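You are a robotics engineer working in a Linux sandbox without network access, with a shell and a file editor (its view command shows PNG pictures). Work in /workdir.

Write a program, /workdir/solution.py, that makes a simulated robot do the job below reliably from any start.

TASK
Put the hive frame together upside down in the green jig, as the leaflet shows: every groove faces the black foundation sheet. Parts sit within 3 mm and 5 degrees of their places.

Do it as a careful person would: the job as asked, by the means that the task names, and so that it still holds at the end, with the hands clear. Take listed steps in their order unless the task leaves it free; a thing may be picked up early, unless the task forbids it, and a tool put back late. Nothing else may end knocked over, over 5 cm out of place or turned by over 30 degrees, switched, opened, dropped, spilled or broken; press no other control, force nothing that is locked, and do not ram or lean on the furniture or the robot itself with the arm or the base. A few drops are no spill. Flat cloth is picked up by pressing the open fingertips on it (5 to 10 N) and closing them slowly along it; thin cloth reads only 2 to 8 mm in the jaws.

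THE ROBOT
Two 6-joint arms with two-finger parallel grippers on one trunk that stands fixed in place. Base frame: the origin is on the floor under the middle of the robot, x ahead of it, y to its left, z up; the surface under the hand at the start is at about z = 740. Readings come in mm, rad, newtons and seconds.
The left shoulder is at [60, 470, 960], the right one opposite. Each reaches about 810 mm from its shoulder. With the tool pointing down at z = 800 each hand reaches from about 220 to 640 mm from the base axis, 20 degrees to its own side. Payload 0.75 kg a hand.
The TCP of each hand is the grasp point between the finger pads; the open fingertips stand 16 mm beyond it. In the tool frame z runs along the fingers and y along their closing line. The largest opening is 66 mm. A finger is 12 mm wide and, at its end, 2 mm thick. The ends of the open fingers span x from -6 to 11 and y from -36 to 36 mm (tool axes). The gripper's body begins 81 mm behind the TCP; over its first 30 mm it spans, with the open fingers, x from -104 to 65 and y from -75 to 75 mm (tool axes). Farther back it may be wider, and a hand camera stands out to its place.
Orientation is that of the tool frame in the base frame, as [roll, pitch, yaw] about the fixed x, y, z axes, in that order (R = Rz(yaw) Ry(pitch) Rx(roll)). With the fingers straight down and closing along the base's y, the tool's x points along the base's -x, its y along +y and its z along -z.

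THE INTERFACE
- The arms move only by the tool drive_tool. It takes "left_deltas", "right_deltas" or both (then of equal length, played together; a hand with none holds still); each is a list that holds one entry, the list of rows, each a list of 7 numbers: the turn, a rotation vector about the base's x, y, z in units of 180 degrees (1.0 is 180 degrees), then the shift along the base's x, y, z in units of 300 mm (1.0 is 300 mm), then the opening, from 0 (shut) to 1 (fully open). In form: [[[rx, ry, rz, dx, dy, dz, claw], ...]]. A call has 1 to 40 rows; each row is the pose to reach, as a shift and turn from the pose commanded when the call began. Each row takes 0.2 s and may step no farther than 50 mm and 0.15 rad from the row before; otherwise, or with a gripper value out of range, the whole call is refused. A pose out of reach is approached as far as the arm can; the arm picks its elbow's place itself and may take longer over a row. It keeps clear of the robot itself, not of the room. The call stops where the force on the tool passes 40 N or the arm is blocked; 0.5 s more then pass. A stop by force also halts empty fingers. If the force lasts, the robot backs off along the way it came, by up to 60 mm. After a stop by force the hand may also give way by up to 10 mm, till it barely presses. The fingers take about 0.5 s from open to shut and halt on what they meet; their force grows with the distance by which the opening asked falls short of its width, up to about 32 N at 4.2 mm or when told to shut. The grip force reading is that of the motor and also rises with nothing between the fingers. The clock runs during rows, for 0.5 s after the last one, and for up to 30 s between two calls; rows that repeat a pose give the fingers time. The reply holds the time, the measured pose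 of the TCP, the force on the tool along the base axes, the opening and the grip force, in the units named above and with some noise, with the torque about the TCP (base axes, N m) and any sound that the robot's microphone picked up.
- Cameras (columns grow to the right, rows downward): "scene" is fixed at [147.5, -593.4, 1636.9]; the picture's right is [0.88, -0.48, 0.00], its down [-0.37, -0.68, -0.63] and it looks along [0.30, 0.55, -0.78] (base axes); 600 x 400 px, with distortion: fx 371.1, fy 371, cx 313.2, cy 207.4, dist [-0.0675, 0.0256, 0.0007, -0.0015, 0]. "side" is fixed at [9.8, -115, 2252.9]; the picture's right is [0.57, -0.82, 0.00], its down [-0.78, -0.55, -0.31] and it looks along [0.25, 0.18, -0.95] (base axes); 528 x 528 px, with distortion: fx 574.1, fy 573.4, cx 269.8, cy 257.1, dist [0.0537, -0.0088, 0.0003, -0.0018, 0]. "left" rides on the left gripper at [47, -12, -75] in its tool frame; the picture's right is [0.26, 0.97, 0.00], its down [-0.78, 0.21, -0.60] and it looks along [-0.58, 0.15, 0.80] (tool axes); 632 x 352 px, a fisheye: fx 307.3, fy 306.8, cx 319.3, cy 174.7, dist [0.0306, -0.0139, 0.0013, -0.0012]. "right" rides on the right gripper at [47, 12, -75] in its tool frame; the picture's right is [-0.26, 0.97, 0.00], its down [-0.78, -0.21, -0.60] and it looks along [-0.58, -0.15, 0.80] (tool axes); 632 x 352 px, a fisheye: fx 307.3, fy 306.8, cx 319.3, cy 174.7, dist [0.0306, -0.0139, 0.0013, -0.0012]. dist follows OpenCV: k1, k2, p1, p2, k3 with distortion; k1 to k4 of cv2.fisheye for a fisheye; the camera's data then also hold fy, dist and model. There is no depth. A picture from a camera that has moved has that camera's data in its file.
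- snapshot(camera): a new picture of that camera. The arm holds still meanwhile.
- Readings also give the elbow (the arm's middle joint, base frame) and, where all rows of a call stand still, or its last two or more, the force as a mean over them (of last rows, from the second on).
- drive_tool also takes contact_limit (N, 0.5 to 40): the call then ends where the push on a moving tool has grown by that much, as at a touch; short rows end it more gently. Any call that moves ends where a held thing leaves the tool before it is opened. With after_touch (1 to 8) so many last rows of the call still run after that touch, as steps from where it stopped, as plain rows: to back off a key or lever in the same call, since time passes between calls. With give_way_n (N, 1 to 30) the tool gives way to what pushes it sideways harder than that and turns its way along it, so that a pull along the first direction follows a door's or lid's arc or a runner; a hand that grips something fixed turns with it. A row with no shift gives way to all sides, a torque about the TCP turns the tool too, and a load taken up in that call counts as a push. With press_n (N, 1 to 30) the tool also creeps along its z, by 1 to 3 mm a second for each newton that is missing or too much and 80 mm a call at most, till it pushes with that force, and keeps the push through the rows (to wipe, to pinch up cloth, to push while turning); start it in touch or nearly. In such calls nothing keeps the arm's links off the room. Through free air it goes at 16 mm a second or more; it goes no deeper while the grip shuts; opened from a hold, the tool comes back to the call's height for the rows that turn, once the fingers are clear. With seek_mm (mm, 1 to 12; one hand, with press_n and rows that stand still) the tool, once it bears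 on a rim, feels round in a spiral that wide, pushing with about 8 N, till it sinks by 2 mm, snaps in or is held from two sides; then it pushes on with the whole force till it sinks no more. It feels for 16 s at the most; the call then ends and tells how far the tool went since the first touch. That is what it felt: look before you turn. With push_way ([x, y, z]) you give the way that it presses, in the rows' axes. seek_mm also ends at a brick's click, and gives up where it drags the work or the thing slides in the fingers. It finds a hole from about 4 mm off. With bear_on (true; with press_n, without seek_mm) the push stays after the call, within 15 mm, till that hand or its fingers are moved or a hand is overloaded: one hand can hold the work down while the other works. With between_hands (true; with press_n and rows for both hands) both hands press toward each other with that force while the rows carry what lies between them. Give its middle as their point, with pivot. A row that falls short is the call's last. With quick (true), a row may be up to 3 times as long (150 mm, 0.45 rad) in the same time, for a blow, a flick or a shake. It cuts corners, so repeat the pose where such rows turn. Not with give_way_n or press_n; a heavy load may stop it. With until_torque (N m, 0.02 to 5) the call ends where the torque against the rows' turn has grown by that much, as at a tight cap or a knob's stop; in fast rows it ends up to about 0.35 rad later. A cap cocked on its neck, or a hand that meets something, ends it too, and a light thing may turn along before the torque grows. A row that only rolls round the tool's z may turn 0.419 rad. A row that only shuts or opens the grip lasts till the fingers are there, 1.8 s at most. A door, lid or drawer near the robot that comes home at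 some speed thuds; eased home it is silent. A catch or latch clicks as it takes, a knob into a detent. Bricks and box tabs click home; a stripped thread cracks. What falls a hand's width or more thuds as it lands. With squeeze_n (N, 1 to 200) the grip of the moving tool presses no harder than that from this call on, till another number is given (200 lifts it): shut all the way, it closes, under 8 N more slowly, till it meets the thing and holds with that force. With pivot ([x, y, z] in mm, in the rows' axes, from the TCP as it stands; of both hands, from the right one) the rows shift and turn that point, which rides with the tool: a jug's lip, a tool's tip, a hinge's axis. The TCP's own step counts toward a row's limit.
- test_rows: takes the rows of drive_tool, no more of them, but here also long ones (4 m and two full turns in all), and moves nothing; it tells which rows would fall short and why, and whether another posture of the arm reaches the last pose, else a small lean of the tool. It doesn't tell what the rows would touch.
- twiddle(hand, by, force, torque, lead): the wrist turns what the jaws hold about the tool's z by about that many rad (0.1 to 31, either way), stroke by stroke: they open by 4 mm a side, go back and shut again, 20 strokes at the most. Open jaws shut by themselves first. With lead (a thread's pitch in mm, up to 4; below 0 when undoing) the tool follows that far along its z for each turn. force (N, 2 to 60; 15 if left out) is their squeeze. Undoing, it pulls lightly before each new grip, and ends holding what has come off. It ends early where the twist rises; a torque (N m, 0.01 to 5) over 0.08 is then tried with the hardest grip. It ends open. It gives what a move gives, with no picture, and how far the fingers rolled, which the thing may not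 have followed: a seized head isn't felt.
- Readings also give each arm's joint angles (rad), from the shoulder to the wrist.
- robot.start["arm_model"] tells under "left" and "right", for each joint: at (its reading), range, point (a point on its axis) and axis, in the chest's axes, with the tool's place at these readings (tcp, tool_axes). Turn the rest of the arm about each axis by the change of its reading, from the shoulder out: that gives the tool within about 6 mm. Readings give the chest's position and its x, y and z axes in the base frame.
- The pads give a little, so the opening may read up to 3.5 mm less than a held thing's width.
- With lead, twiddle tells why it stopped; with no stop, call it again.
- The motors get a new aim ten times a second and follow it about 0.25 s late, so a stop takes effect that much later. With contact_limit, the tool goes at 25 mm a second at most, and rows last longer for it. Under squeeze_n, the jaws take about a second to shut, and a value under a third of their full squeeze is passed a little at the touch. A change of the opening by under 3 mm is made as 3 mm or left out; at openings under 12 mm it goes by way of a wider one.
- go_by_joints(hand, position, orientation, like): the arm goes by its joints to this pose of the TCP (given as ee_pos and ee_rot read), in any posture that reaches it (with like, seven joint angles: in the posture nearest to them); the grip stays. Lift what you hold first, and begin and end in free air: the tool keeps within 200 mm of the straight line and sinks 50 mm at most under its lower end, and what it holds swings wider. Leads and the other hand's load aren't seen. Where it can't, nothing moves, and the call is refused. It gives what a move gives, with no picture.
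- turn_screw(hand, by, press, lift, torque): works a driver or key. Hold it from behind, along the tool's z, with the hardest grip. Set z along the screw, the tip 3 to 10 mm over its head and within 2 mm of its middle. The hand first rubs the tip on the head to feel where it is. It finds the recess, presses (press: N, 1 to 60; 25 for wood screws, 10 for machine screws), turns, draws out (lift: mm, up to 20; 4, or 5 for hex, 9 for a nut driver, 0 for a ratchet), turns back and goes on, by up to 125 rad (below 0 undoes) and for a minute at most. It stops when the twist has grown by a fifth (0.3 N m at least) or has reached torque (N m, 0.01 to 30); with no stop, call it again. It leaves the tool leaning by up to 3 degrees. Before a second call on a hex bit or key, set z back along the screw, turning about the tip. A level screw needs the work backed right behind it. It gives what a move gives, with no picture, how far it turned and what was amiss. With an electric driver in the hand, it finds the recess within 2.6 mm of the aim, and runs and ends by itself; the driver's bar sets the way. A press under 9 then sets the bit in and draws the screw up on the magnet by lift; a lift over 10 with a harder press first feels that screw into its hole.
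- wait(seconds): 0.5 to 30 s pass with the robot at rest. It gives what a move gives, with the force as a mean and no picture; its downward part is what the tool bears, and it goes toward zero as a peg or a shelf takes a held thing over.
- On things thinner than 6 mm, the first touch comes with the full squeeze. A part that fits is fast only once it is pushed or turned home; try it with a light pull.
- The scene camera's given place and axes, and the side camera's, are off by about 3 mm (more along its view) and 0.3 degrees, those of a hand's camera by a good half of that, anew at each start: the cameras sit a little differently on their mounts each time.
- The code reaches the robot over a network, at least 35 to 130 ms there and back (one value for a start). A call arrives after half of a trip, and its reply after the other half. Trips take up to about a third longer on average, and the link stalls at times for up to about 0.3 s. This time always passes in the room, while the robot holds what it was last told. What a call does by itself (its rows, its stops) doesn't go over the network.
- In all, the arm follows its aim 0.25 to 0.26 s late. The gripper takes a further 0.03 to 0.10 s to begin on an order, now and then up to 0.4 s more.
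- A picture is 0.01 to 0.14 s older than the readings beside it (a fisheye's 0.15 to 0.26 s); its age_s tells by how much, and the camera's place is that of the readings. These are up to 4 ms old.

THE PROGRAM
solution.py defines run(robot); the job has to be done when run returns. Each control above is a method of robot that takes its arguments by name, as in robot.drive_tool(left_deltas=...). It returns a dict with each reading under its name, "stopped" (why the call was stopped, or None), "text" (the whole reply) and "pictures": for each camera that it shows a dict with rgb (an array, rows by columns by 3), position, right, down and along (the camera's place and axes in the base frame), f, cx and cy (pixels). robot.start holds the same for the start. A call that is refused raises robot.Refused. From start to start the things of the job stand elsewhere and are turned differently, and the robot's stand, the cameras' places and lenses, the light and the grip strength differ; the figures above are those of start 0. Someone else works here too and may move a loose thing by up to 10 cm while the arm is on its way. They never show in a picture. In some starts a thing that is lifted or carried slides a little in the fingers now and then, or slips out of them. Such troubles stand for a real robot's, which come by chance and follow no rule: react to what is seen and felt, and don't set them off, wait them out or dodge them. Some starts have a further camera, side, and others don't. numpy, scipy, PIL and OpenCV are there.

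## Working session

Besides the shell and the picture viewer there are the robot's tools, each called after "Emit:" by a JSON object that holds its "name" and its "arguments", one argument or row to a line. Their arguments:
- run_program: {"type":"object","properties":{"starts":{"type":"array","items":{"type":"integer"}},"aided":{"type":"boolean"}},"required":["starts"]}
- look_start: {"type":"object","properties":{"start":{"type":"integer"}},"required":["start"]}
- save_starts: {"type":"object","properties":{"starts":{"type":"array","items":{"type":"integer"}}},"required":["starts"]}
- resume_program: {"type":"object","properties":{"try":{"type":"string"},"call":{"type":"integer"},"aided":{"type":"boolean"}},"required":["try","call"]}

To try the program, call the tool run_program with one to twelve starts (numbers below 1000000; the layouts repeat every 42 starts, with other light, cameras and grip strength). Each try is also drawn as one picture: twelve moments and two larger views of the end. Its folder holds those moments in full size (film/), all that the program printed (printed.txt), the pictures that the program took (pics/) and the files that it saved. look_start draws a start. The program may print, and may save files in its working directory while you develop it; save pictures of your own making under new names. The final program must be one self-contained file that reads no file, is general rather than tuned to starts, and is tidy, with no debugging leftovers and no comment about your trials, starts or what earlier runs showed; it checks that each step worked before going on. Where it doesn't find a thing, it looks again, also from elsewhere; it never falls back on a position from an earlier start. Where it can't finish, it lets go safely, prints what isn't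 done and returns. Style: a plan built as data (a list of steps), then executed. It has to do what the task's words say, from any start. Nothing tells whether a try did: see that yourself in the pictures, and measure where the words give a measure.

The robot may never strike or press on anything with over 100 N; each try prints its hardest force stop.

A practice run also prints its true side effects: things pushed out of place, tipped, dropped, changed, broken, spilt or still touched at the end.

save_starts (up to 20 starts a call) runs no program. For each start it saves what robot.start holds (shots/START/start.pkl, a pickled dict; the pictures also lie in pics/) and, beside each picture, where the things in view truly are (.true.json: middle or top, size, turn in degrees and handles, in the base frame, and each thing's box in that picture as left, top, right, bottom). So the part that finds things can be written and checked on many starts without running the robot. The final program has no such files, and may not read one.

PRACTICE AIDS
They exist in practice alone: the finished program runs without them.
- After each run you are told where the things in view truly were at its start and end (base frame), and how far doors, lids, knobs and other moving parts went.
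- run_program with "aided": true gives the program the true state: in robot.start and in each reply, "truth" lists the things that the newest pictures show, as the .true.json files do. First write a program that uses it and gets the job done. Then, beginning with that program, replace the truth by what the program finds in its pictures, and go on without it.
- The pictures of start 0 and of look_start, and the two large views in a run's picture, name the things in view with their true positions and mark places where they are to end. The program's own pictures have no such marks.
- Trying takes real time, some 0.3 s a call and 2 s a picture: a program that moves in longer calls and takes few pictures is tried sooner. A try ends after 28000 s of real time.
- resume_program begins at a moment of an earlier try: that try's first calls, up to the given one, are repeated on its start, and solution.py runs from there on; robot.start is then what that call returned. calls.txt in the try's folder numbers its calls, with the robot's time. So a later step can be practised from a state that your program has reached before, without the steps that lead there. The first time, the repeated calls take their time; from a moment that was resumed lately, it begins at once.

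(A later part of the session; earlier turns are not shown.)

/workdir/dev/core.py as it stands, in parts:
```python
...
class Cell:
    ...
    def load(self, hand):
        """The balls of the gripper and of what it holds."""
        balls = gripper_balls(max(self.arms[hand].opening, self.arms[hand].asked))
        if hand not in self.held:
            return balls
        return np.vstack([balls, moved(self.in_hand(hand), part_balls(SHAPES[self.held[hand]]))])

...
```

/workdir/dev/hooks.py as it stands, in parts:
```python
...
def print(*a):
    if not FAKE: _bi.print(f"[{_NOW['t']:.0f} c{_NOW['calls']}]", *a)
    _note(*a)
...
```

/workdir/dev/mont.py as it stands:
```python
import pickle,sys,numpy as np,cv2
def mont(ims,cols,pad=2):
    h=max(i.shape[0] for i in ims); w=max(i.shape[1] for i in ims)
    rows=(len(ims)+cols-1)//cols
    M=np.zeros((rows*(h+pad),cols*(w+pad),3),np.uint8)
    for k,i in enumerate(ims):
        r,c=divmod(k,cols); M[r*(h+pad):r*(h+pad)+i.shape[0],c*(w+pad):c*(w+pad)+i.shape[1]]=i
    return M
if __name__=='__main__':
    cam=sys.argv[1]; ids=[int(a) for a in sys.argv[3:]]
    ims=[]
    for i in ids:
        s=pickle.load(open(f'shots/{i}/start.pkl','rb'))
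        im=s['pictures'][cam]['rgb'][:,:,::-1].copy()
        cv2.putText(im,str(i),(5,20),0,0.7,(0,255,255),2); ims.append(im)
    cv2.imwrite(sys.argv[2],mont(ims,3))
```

```bash
cd /workdir; python3 - <<'EOF'
import pickle
M=pickle.load(open('runs/019_start18/mov.pkl','rb'))
for m in M:
    if 48<=m['call']<=53: print(m['call'],m['name'],{k:v for k,v in m['read'].items() if k.startswith('right') or k in('text','stopped')})
EOF
```

```text
48 drive_tool {'stopped': None, 'text': "t: 105.3\nleft_ee_pos: [398.1, 343.9, 1133.9]\nleft_ee_rot: [3.129, 0.393, 2.754]\nleft_wrist_force: [1.1, 0.2, -0.3]\nleft_moment: [-0.01, 0.01, 0.04]\nleft_opening: 65.9\nleft_finger_force: 0.1\nleft_joint angles: [0.358, -0.23, 0.0, 1.625, -0.002, 1.356, -0.026]\nleft_elbow: [50.0, 474.1, 1266.0]\nright_ee_pos: [479.8, -329.7, 774.2]\nright_ee_rot: [-3.133, -0.05, -1.262]\nright_wrist_force: [-7.0, -2.3, 3.3]\nright_moment: [-0.16, 0.21, 0.04]\nright_opening: 42.1\nright_finger_force: 0.1\nright_joint angles: [0.346, 0.599, 0.0, 1.705, -0.07, 0.833, -1.487]\nright_elbow: [264.9, -396.1, 1174.0]\nright joints allow a turn about the tool's z of: [4.538, -1.571]\nchest position: [-0.0, -0.2, 960.1]\nchest axes: [[1.0, 0.0, 0.0], [0.0, 1.0, 0.0], [0.0, 0.0, 1.0]]", 'right_ee_pos': [479.8, -329.7, 774.2], 'right_ee_rot': [-3.133, -0.05, -1.262], 'right_wrist_force': [-7.0, -2.3, 3.3], 'right_moment': [-0.16, 0.21, 0.04], 'right_opening': 42.1, 'right_finger_force': 0.1, 'right_joint angles': [0.346, 0.599, 0.0, 1.705, -0.07, 0.833, -1.487], 'right_elbow': [264.9, -396.1, 1174.0], "right joints allow a turn about the tool's z of": [4.538, -1.571]}
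49 drive_tool {'stopped': None, 'text': "t: 106.9\nleft_ee_pos: [398.1, 343.9, 1133.9]\nleft_ee_rot: [3.129, 0.393, 2.754]\nleft_wrist_force: [1.4, -0.4, 0.4]\nleft_mean force: [1.27, -0.51, 0.55]\nleft_moment: [-0.08, 0.01, -0.03]\nleft_opening: 65.9\nleft_finger_force: 0.0\nleft_joint angles: [0.358, -0.23, 0.0, 1.625, -0.002, 1.356, -0.026]\nleft_elbow: [50.0, 474.1, 1266.0]\nright_ee_pos: [480.2, -329.6, 774.0]\nright_ee_rot: [-3.133, -0.052, -1.262]\nright_wrist_force: [-8.6, -4.1, 4.0]\nright_mean force: [-8.95, -3.64, 3.49]\nright_moment: [0.15, -0.01, -0.04]\nright_opening: 26.2\nright_finger_force: 30.3\nright_joint angles: [0.347, 0.599, 0.0, 1.703, -0.073, 0.833, -1.485]\nright_elbow: [264.9, -396.1, 1174.0]\nright joints allow a turn about the tool's z of: [4.538, -1.571]\nchest position: [-0.0, -0.2, 960.1]\nchest axes: [[1.0, 0.0, 0.0], [0.0, 1.0, 0.0], [0.0, 0.0, 1.0]]", 'right_ee_pos': [480.2, -329.6, 774.0], 'right_ee_rot': [-3.133, -0.052, -1.262], 'right_wrist_force': [-8.6, -4.1, 4.0], 'right_mean force': [-8.95, -3.64, 3.49], 'right_moment': [0.15, -0.01, -0.04], 'right_opening': 26.2, 'right_finger_force': 30.3, 'right_joint angles': [0.347, 0.599, 0.0, 1.703, -0.073, 0.833, -1.485], 'right_elbow': [264.9, -396.1, 1174.0], "right joints allow a turn about the tool's z of": [4.538, -1.571]}
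50 drive_tool {'stopped': None, 'text': "t: 108.8\nleft_ee_pos: [398.1, 343.9, 1133.9]\nleft_ee_rot: [3.127, 0.393, 2.754]\nleft_wrist_force: [1.6, -0.4, 0.2]\nleft_moment: [-0.02, 0.0, 0.0]\nleft_opening: 65.9\nleft_finger_force: 0.1\nleft_joint angles: [0.358, -0.232, 0.0, 1.625, -0.002, 1.356, -0.026]\nleft_elbow: [50.0, 474.1, 1266.0]\nright_ee_pos: [481.0, -329.4, 814.2]\nright_ee_rot: [-3.131, -0.054, -1.264]\nright_wrist_force: [-0.5, -0.5, -7.3]\nright_moment: [0.0, -0.27, 0.07]\nright_opening: 25.9\nright_finger_force: 30.4\nright_joint angles: [0.347, 0.518, 0.0, 1.686, -0.07, 0.93, -1.492]\nright_elbow: [248.1, -402.1, 1191.2]\nright joints allow a turn about the tool's z of: [4.538, -1.571]\nchest position: [-0.0, -0.2, 960.1]\nchest axes: [[1.0, 0.0, 0.0], [0.0, 1.0, 0.0], [0.0, 0.0, 1.0]]", 'right_ee_pos': [481.0, -329.4, 814.2], 'right_ee_rot': [-3.131, -0.054, -1.264], 'right_wrist_force': [-0.5, -0.5, -7.3], 'right_moment': [0.0, -0.27, 0.07], 'right_opening': 25.9, 'right_finger_force': 30.4, 'right_joint angles': [0.347, 0.518, 0.0, 1.686, -0.07, 0.93, -1.492], 'right_elbow': [248.1, -402.1, 1191.2], "right joints allow a turn about the tool's z of": [4.538, -1.571]}
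52 drive_tool {'stopped': 'stopped in row 6 (right hand): the held thing left the tool; the commanded pose is now the measured one', 'text': "t: 112.2\nleft_ee_pos: [398.1, 344.0, 1134.0]\nleft_ee_rot: [3.127, 0.393, 2.754]\nleft_wrist_force: [2.0, -1.8, 2.4]\nleft_moment: [0.01, 0.22, -0.01]\nleft_opening: 65.9\nleft_finger_force: 0.0\nleft_joint angles: [0.358, -0.232, 0.0, 1.625, -0.002, 1.356, -0.026]\nleft_elbow: [50.0, 474.1, 1266.0]\nright_ee_pos: [433.0, -228.0, 827.7]\nright_ee_rot: [-3.124, 0.274, -0.967]\nright_wrist_force: [-1.2, -0.6, -0.2]\nright_moment: [-0.03, -0.27, 0.01]\nright_opening: 0.0\nright_finger_force: 22.9\nright_joint angles: [0.454, 0.517, 0.0, 1.663, 0.325, 1.011, -1.899]\nright_elbow: [240.0, -381.9, 1191.2]\nright joints allow a turn about the tool's z of: [4.887, -1.047]\nchest position: [-0.0, -0.2, 960.1]\nchest axes: [[1.0, 0.0, 0.0], [0.0, 1.0, 0.0], [0.0, 0.0, 1.0]]\nstopped in row 6 (right hand): the held thing left the tool; the commanded pose is now the measured one", 'right_ee_pos': [433.0, -228.0, 827.7], 'right_ee_rot': [-3.124, 0.274, -0.967], 'right_wrist_force': [-1.2, -0.6, -0.2], 'right_moment': [-0.03, -0.27, 0.01], 'right_opening': 0.0, 'right_finger_force': 22.9, 'right_joint angles': [0.454, 0.517, 0.0, 1.663, 0.325, 1.011, -1.899], 'right_elbow': [240.0, -381.9, 1191.2], "right joints allow a turn about the tool's z of": [4.887, -1.047]}
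53 drive_tool {'stopped': None, 'text': "t: 113.6\nleft_ee_pos: [401.8, 339.1, 1127.7]\nleft_ee_rot: [3.135, 0.378, 2.75]\nleft_wrist_force: [-6.6, 2.6, -7.2]\nleft_mean force: [-6.63, 2.53, -5.22]\nleft_moment: [-0.15, -0.21, -0.01]\nleft_opening: 65.9\nleft_finger_force: 0.1\nleft_joint angles: [0.363, -0.209, 0.0, 1.62, 0.003, 1.353, -0.026]\nleft_elbow: [56.2, 471.1, 1265.8]\nright_ee_pos: [433.1, -228.0, 827.8]\nright_ee_rot: [-3.124, 0.274, -0.967]\nright_wrist_force: [-1.7, -0.3, -0.7]\nright_mean force: [-2.01, -0.56, -0.74]\nright_moment: [0.0, -0.28, -0.02]\nright_opening: 0.0\nright_finger_force: 23.7\nright_joint angles: [0.454, 0.517, 0.0, 1.663, 0.325, 1.011, -1.899]\nright_elbow: [240.0, -381.9, 1191.2]\nleft joints allow a turn about the tool's z of: [2.967, -2.967]\nchest position: [-0.0, -0.2, 960.1]\nchest axes: [[1.0, 0.0, 0.0], [0.0, 1.0, 0.0], [0.0, 0.0, 1.0]]", 'right_ee_pos': [433.1, -228.0, 827.8], 'right_ee_rot': [-3.124, 0.274, -0.967], 'right_wrist_force': [-1.7, -0.3, -0.7], 'right_mean force': [-2.01, -0.56, -0.74], 'right_moment': [0.0, -0.28, -0.02], 'right_opening': 0.0, 'right_finger_force': 23.7, 'right_joint angles': [0.454, 0.517, 0.0, 1.663, 0.325, 1.011, -1.899], 'right_elbow': [240.0, -381.9, 1191.2]}
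```

```bash
cd /workdir/dev; cat ov.py; python3 ov.py 19_18 a.png 1 3 12r 12b 18 19r 19 21r 22r 23r 24r 25r 26r 26
```

```text
"""ov.py run out.png scale cols ids... : pictures with the model (after) drawn in"""
import sys,pickle,glob;sys.path.insert(0,'/workdir/dev')
from core import *
from mont import mont
from servo import rundir
def load(run): return pickle.load(open(rundir(run)+'/log.pkl','rb'))
CL={'jig':(255,0,255),'top bar':(0,255,255),'bottom bar':(255,255,0),'sheet':(0,0,255),'end bar A':(255,128,0),'end bar B':(0,128,255),'rack':(0,255,0),'rest':(0,255,0),'leaflet':(255,0,0)}
def draw(e,sc,poses=None,balls=False,crop=None,flip=True):
    im=cv2.resize(e['data']['rgb'][:,:,::-1].copy(),None,fx=sc,fy=sc,interpolation=cv2.INTER_CUBIC)
    p=Picture(e['data'],e['eye'],e['balls'],e['grey'])
    if poses is None: poses=e.get('after') or {n:v[0] for n,v in e['before'].items()}
    for n,T in poses.items():
        o=outline(p,SHAPES[n],T,[(SHAPES[m],U) for m,U in poses.items() if m!=n])
        for uv in p.lens.project(apply(T,o.points)):
            u,v=((uv+.5)*sc-.5).round().astype(int);im[v:v+(1 if sc<2 else 2),u:u+(1 if sc<2 else 2)]=CL[n]
    if crop: x0,y0,x1,y1=[int(c*sc) for c in crop];im=im[y0:y1,x0:x1].copy()
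    if flip and e['cam'] in HANDS: im=im[::-1,::-1].copy()
    return im
if __name__=='__main__':
    L=load(sys.argv[1]);sc=float(sys.argv[3]);ims=[]
    ids=[]
    for a in sys.argv[5:]:
        if '-' in a: x,y=a.split('-');ids+=[str(i) for i in range(int(x),min(int(y)+1,len(L)))]
        else: ids.append(a)
    for a in ids:
        i=int(a.rstrip('rb'));e=L[i]
        im=draw(e,sc,{} if a.endswith('r') else {n:v[0] for n,v in e['before'].items()} if a.endswith('b') else None)
        cv2.putText(im,f"{a} {e['cam']}",(5,20),0,0.7,(0,255,255),2);ims.append(im)
    cv2.imwrite(sys.argv[2],mont(ims,int(sys.argv[4])))
```

View /workdir/view/a.png

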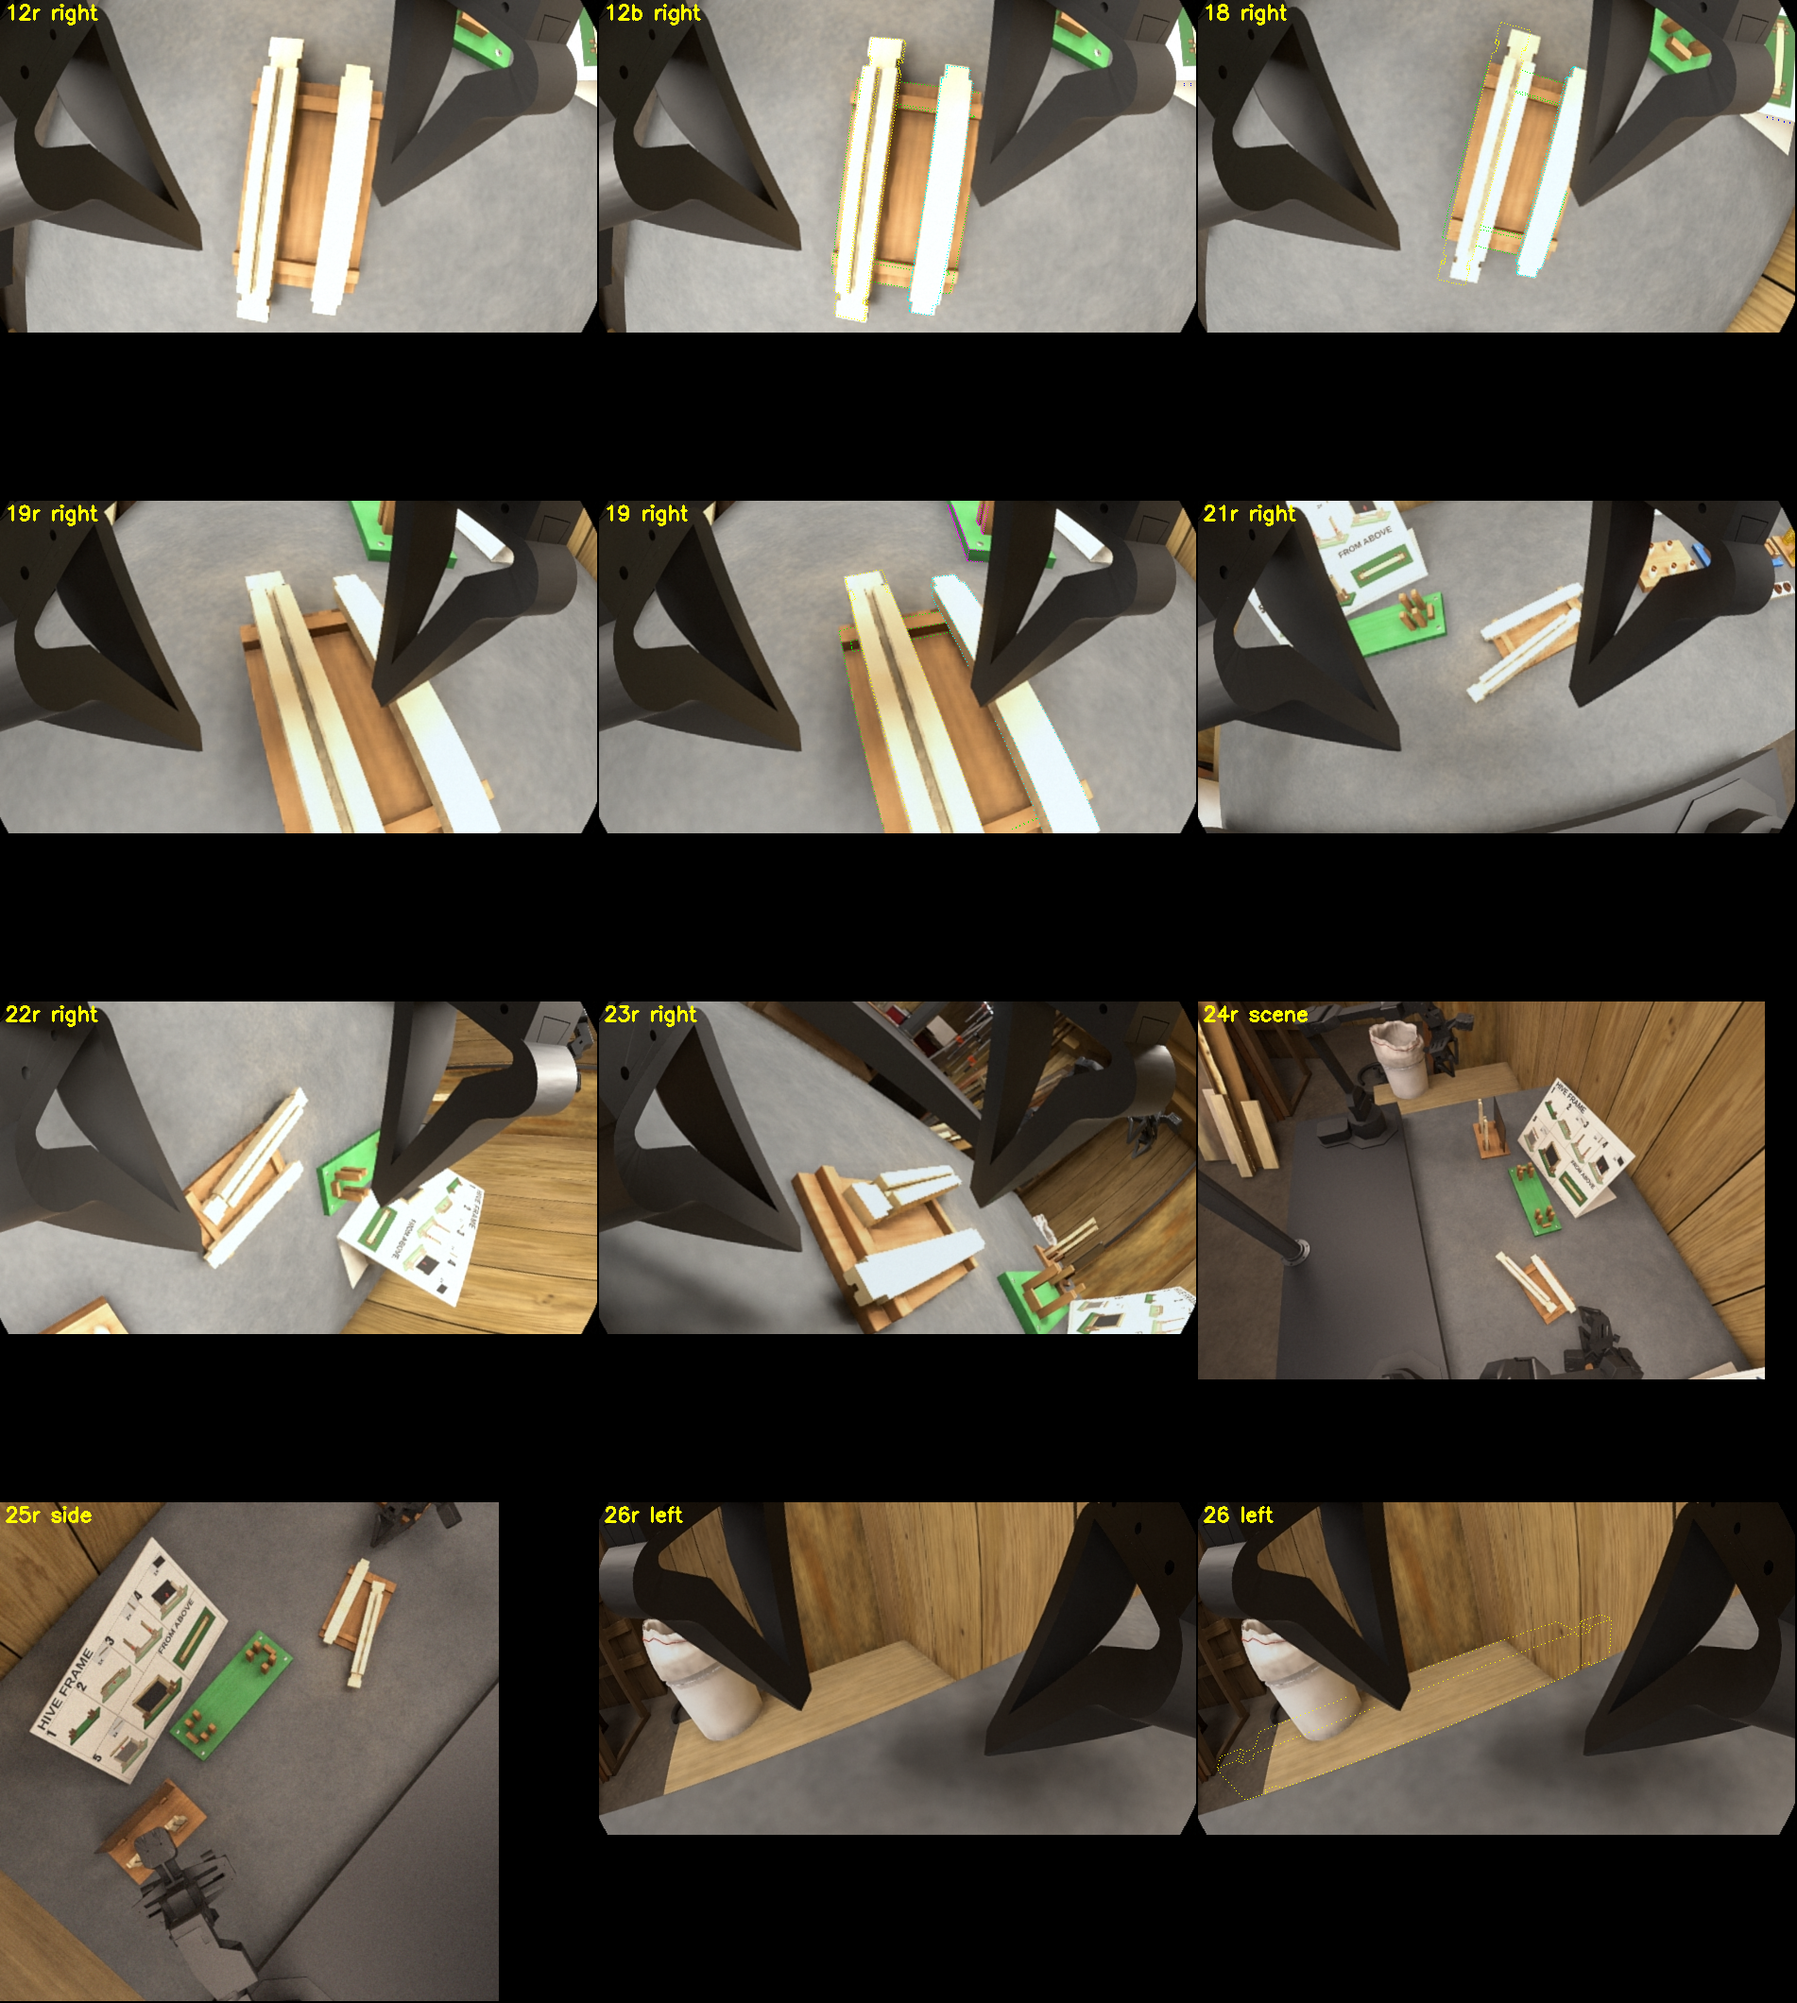

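```bash
cd /workdir/dev; mv a.png ../view/a.png; sed -i "s#cv2.imwrite(sys.argv\[2\]#cv2.imwrite('/workdir/view/'+sys.argv[2].split('/')[-1]#" ov.py
```

```text
(no output)
```

View /workdir/view/a.png

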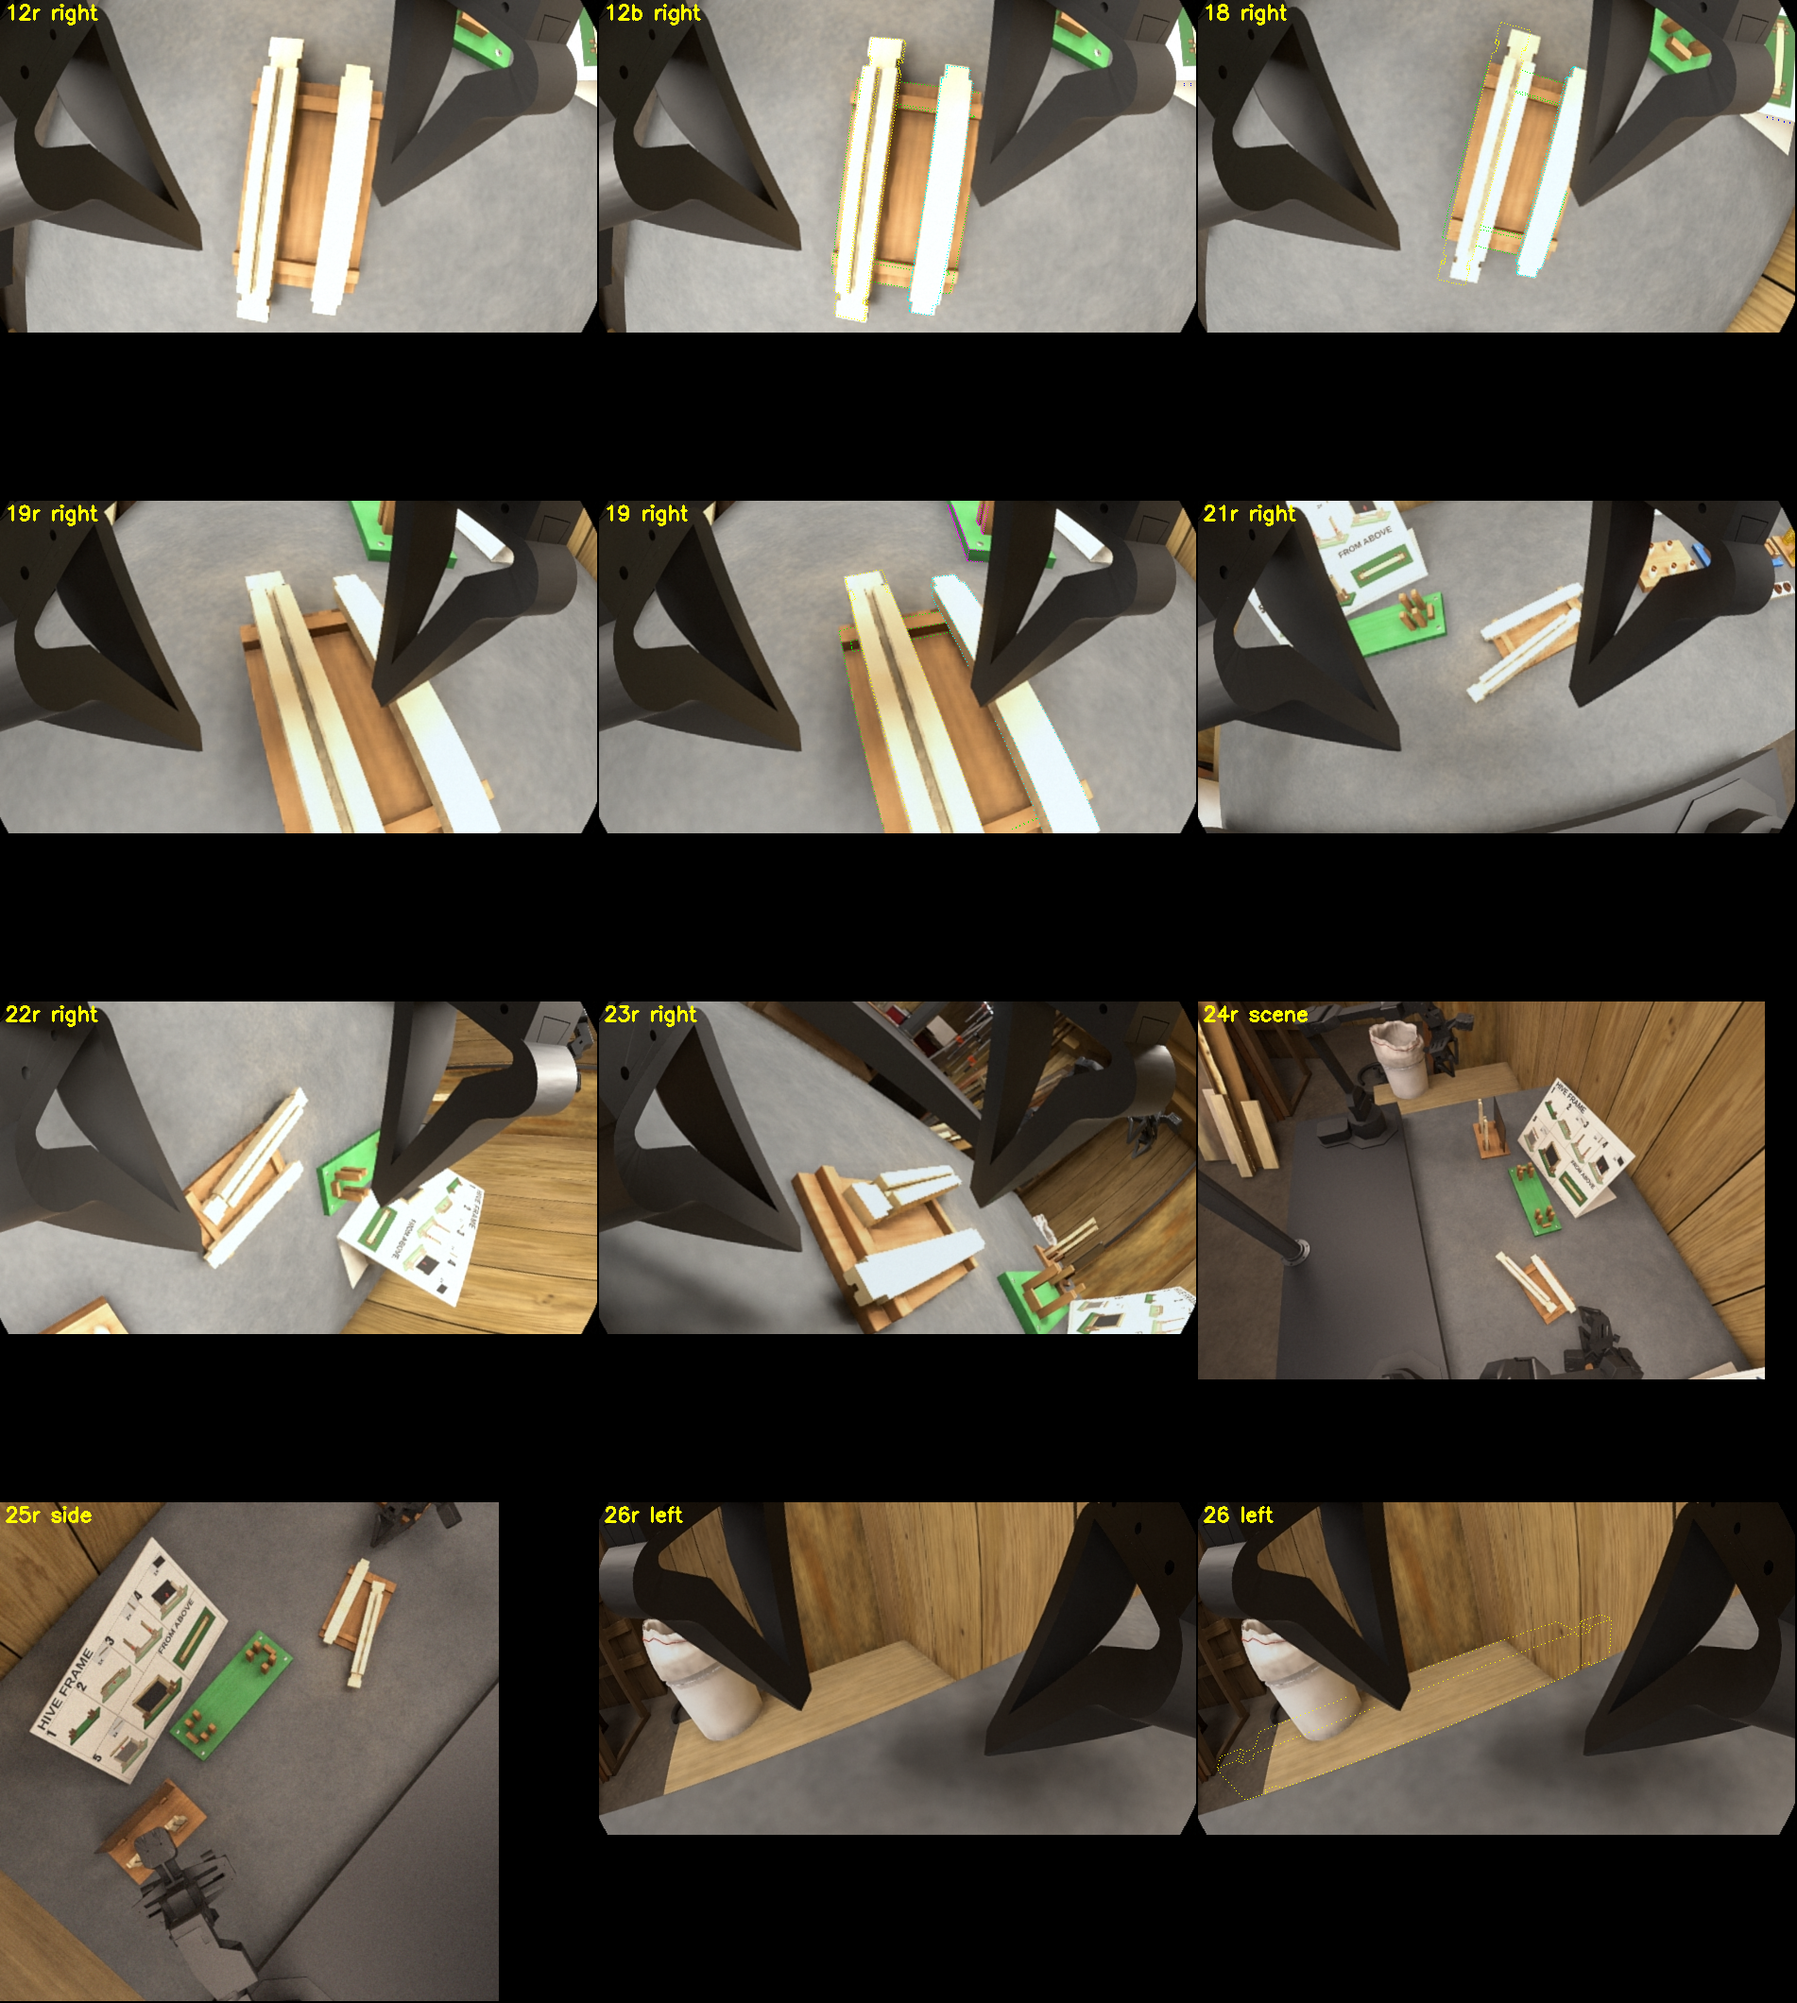

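```bash
cd /workdir; cut -c1-190 runs/019_start12/trace.txt | sed -E 's/ +/ /g' | sed -n 22,110p
```

```text
[ 37.3 c22] #11 side leaflet: True n112 m1.00 f1.00 s1 moved [ 0.3 0.7 -0.8] 
[ 37.3 c22] locate top bar
[ 37.3 c22] inspect right top bar
[ 45.1 c24] #12 right jig: True n103 m0.94 f0.96 s5 moved [-4.3 0.9 -2.6] 
[ 45.1 c24] #12 right top bar: True n180 m0.52 f0.81 s2 | n175 m0.52 f0.82 s1 | n178 m0.55 f0.82 s1 moved [5.6 4.5 0.1] g1.0
[ 45.1 c24] #12 right rest: False n87 m0.08 f0.12 s1 | n88 m0.08 f0.11 s0 | n88 m0.08 f0.24 s1 moved [0. 0. 0.] 
[ 45.1 c24] #12 right bottom bar: True n124 m0.67 f0.92 s2 | n131 m0.68 f0.92 s1 | n125 m0.65 f0.93 s1 moved [-4.7 -6.5 0. ] g1.0
[ 45.1 c24] inspect -> True (1.0s cpu)
[ 45.1 c24] choose_grasp top bar
[ 45.1 c24] choose_grasp -> (right, G(p=[31. -0. 4.] z=[-0.2 0. 1. ] x=[1. 0. 0.2] w=27.0 c=0.35)) (3.4s cpu)
[ 45.1 c24] close_in right top bar G(p=[31. -0. 4.] z=[-0.2 0. 1. ] x=[1. 0. 0.2] w=27.0 c=0.35) 0.0
[ 52.6 c26] #13 right jig: True n280 m0.86 f0.92 s1 moved [-1. 1.9 -0.3] 
[ 52.6 c26] #13 right top bar: True n154 m0.70 f0.79 s1 | n152 m0.70 f0.79 s1 | n162 m0.81 f0.86 s6 moved [ 0.2 -0.2 0.4] g2.0
[ 52.6 c26] #13 right rest: None n18 m0.56 f0.56 s0 | n19 m0.58 f0.58 s0 | n23 m0.57 f0.66 s0 moved [0. 0. 0.] 
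[ 52.6 c26] #13 right bottom bar: True n145 m0.96 f1.00 s15 moved [ 1.3 -1.8 -0.9] g2.0
[ 76.6 c37] creep right False q3 1.05 turn [ 0.3 -0.9 -0.2] (1.1 -8.4 51) (-1.3 -8.7 45) (1.1 -7.4 41) (-0.4 -4.6 34) (0.2 -5.1 28) (0.0 -3.8 23) (3.6 -3.3 22) (5.4 -3.5 22) (2.1 -3.2 22)
[ 76.6 c37] let_go right 27.0
top bar: the right hand missed the top bar
[ 79.0 c38] locate top bar
[ 79.0 c38] inspect right top bar
[ 86.4 c41] #14 right top bar: True n245 m0.56 f0.68 s0 | n241 m0.57 f0.69 s0 | n226 m0.64 f0.76 s0 moved [ 1.6 -5. -1.6] g3.0
[ 86.4 c41] #14 right rest: None n25 m0.00 f0.44 s0 | n24 m0.00 f0.42 s0 | n29 m0.00 f0.35 s0 moved [0. 0. 0.] 
[ 86.4 c41] #14 right bottom bar: True n110 m0.94 f0.99 s2 moved [-1.5 1.8 0.6] g3.0
[ 90.0 c43] #15 right jig: True n194 m0.81 f0.87 s5 moved [-0.3 -2. -2.7] 
[ 90.0 c43] #15 right top bar: False n231 m0.00 f0.25 s0 | n231 m0.31 f0.41 s6 | n226 m0.39 f0.70 s5 moved [0. 0. 0.] g3.0
[ 90.0 c43] #15 right rest: None n70 m0.37 f0.80 s1 | n69 m0.38 f0.81 s1 | n68 m0.40 f0.85 s1 moved [0. 0. 0.] 
[ 90.0 c43] #15 right bottom bar: None n150 m0.99 f0.58 s1 | n97 m0.33 f0.75 s2 | n190 m0.38 f0.72 s7 moved [0. 0. 0.] g3.0
[ 92.8 c45] #16 right jig: True n191 m0.81 f0.91 s3 moved [-0.9 1.6 0.9] 
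[ 92.8 c45] #16 right top bar: True n228 m0.00 f0.35 s2 | n221 m0.69 f0.71 s11 | n222 m0.76 f0.72 s2 moved [ 8.8 -2.5 -6.6] g2.0
[ 92.8 c45] #16 right rest: True n57 m0.77 f1.00 s1 moved [ 4. -1.2 -2.9] 
[ 92.8 c45] #16 right bottom bar: False n65 m0.31 f0.51 s5 | n54 m0.44 f0.79 s7 | n124 m0.46 f0.86 s8 moved [0. 0. 0.] g3.0
[ 92.8 c45] inspect -> True (2.5s cpu)
[ 92.8 c45] choose_grasp top bar
[ 92.8 c45] choose_grasp -> (right, G(p=[33. -0. 4.] z=[-0.3 0. 0.9] x=[0.9 0. 0.3] w=27.0 c=0.38)) (3.7s cpu)
[ 92.8 c45] close_in right top bar G(p=[33. -0. 4.] z=[-0.3 0. 0.9] x=[0.9 0. 0.3] w=27.0 c=0.38) 0.0
[ 104.9 c47] #17 right jig: True n283 m0.86 f0.94 s1 moved [-0.1 0.5 -0.3] 
[ 104.9 c47] #17 right top bar: None n145 m0.85 f0.59 s1 | n142 m0.41 f0.47 s14 | n141 m0.48 f0.54 s3 moved [0. 0. 0.] g2.0
[ 104.9 c47] #17 right rest: True n74 m0.83 f0.95 s1 moved [-0.7 0. 0.1] 
[ 104.9 c47] #17 right bottom bar: True n146 m0.94 f0.88 s5 moved [ 0.9 -0.2 0.2] g4.0
[ 126.6 c58] creep right True q3 0.99 turn [ 0. -0.2 -0.1] (1.8 -17.1 46) (-0.5 -15.7 38) (-0.6 -12.2 33) (1.0 -8.3 28) (1.6 -8.2 24) (0.8 -6.0 20) (0.7 -4.7 15) (-0.3 -3.4 8) (1.0 -0.5 4
[ 126.6 c58] grip right top bar 27.0 0.0
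[ 128.2 c59] grip -> True (0.0s cpu)
[ 130.3 c61] #18 right rest: True n20 m0.95 f1.00 s0 moved [-0.9 0.2 0.1] 
[ 130.3 c61] #18 right bottom bar: True n74 m0.92 f0.95 s0 moved [ 0.1 -0. -0.1] g5.0
[ 130.3 c61] choose_hand_over right top bar inf
[ 130.3 c61] choose_hand_over -> (G(p=[-20. -0. 18.] z=[ 0.6 0. -0.8] x=[0.8 0. 0.6] w=27.0 c=0.63), T[425.7 20.6 928. ]) (1.9s cpu)
[ 130.3 c61] hand_over right top bar G(p=[-20. -0. 18.] z=[ 0.6 0. -0.8] x=[0.8 0. 0.6] w=27.0 c=0.63) T[425.7 20.6 928. ]
[ 137.7 c62] inspect left top bar
[ 141.1 c64] #19 left jig: True n307 m0.89 f0.95 s2 moved [-0.8 -2.5 -0.1] 
[ 141.1 c64] #19 left top bar: True n189 m0.66 f0.94 s2 | n191 m0.66 f0.94 s2 | n189 m0.67 f0.94 s2 | n190 m0.68 f0.94 s1 moved [ 0.3 -0.6 -0.6] g2.0
[ 141.1 c64] inspect -> True (0.8s cpu)
[ 141.1 c64] close_in left top bar G(p=[-20. -0. 18.] z=[ 0.6 0. -0.8] x=[0.8 0. 0.6] w=27.0 c=0.63)
[ 145.7 c66] #20 left jig: True n247 m0.95 f0.98 s1 moved [-0.4 1.2 1.1] 
[ 145.7 c66] #20 left top bar: True n133 m0.76 f1.00 s1 moved [0.4 1.1 0.2] g1.0
[ 163.8 c76] creep left True q3 1.75 turn [-0.2 -0.1 -0.4] (-1.9 41.2 14) (-1.4 35.2 12) (-0.5 30.6 9) (0.4 24.5 8) (0.4 18.6 6) (-1.3 13.9 4) (0.0 7.3 3) (0.3 2.4 0) (-0.2 0.3 2)
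[ 163.8 c76] grip left top bar 27.0 0
[ 165.4 c77] grip -> True (0.0s cpu)
[ 165.4 c77] let_go right 26.6
[ 169.3 c79] choose_hand_over left top bar 0.7
[ 169.3 c79] choose_hand_over -> None (0.0s cpu)
[ 169.3 c79] put left top bar Way(c=0.66 s=1 roll=0.00 drop=12)
[ 177.5 c81] #21 left jig: True n93 m0.91 f0.96 s6 moved [2.1 1.1 2.8] 
[ 177.5 c81] watch right top bar 0.5 4
[ 184.1 c84] #22 right jig: True n443 m0.86 f0.94 s1 moved [0.7 0.2 0.3] 
[ 184.1 c84] #22 right top bar: True n162 m0.62 f0.83 s1 | n163 m0.63 f0.82 s1 | n155 m0.67 f0.83 s0 | n154 m0.67 f0.83 s0 moved [ 0.5 1.8 -1.2] g0.0
[ 194.3 c86] #23 right jig: True n322 m0.81 f0.97 s2 moved [ 0.3 -1. 0.2] 
[ 194.3 c86] #23 right top bar: True n137 m0.53 f0.93 s1 | n134 m0.55 f1.00 s2 | n133 m0.51 f0.99 s1 | n139 m0.67 f1.00 s1 moved [ 0.1 -0.3 0.2] g1.0
[ 198.0 c88] #24 right jig: True n303 m0.92 f0.96 s2 moved [0.6 0.3 0.4] 
[ 198.0 c88] #24 right top bar: True n162 m0.94 f1.00 s0 moved [ 0.3 -0.1 -0.1] g2.0
[ 203.9 c90] #25 right jig: True n403 m0.89 f0.96 s1 moved [-0.1 0.3 0.3] 
[ 203.9 c90] #25 right top bar: True n126 m0.95 f0.96 s1 moved [0. 0.2 0.2] g3.0
[ 203.9 c90] watch -> True (5.3s cpu)
top bar: the top bar has slid too far in the left hand
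[ 203.9 c90] choose_hand_over left top bar inf
[ 203.9 c90] choose_hand_over -> (G(p=[-36. -0. 17.] z=[ 0.8 0. -0.6] x=[0.6 0. 0.8] w=27.0 c=2.82), T[400.7 79.9 904.7]) (0.9s cpu)
[ 203.9 c90] hand_over left top bar G(p=[-36. -0. 17.] z=[ 0.8 0. -0.6] x=[0.6 0. 0.8] w=27.0 c=2.82) T[400.7 79.9 904.7]
[ 203.9 c90] park right
[ 213.8 c92] inspect right top bar
[ 220.3 c94] #26 right jig: True n145 m0.80 f0.87 s1 moved [-0.5 0.2 0.4] 
[ 220.3 c94] #26 right top bar: True n209 m0.84 f0.95 s3 moved [ 1.7 -0.6 -0.4] g3.0
[ 220.3 c94] inspect -> True (0.5s cpu)
[ 220.3 c94] close_in right top bar G(p=[-36. -0. 17.] z=[ 0.8 0. -0.6] x=[0.6 0. 0.8] w=27.0 c=2.82)
[ 228.6 c96] #27 right jig: True n99 m0.87 f0.98 s1 moved [-0.2 -0.6 0.1] 
[ 228.6 c96] #27 right top bar: True n185 m0.80 f1.00 s3 moved [-0.7 2.1 -0.3] g4.0
[ 247.7 c106] creep right True q3 1.68 turn [ 0.7 -0.3 0.2] (-10.9 -45.5 -7) (-8.9 -40.8 -6) (-7.9 -34.5 -7) (-5.9 -28.3 -4) (-4.9 -22.0 -4) (-4.1 -15.3 -2) (-2.1 -9.6 -2) (-0.4 -4.8 -1
[ 247.7 c106] grip right top bar 27.0 0
[ 249.2 c107] grip -> True (0.0s cpu)
[ 249.2 c107] let_go left 27.1
[ 253.2 c109] choose_hand_over right top bar 2.4
```

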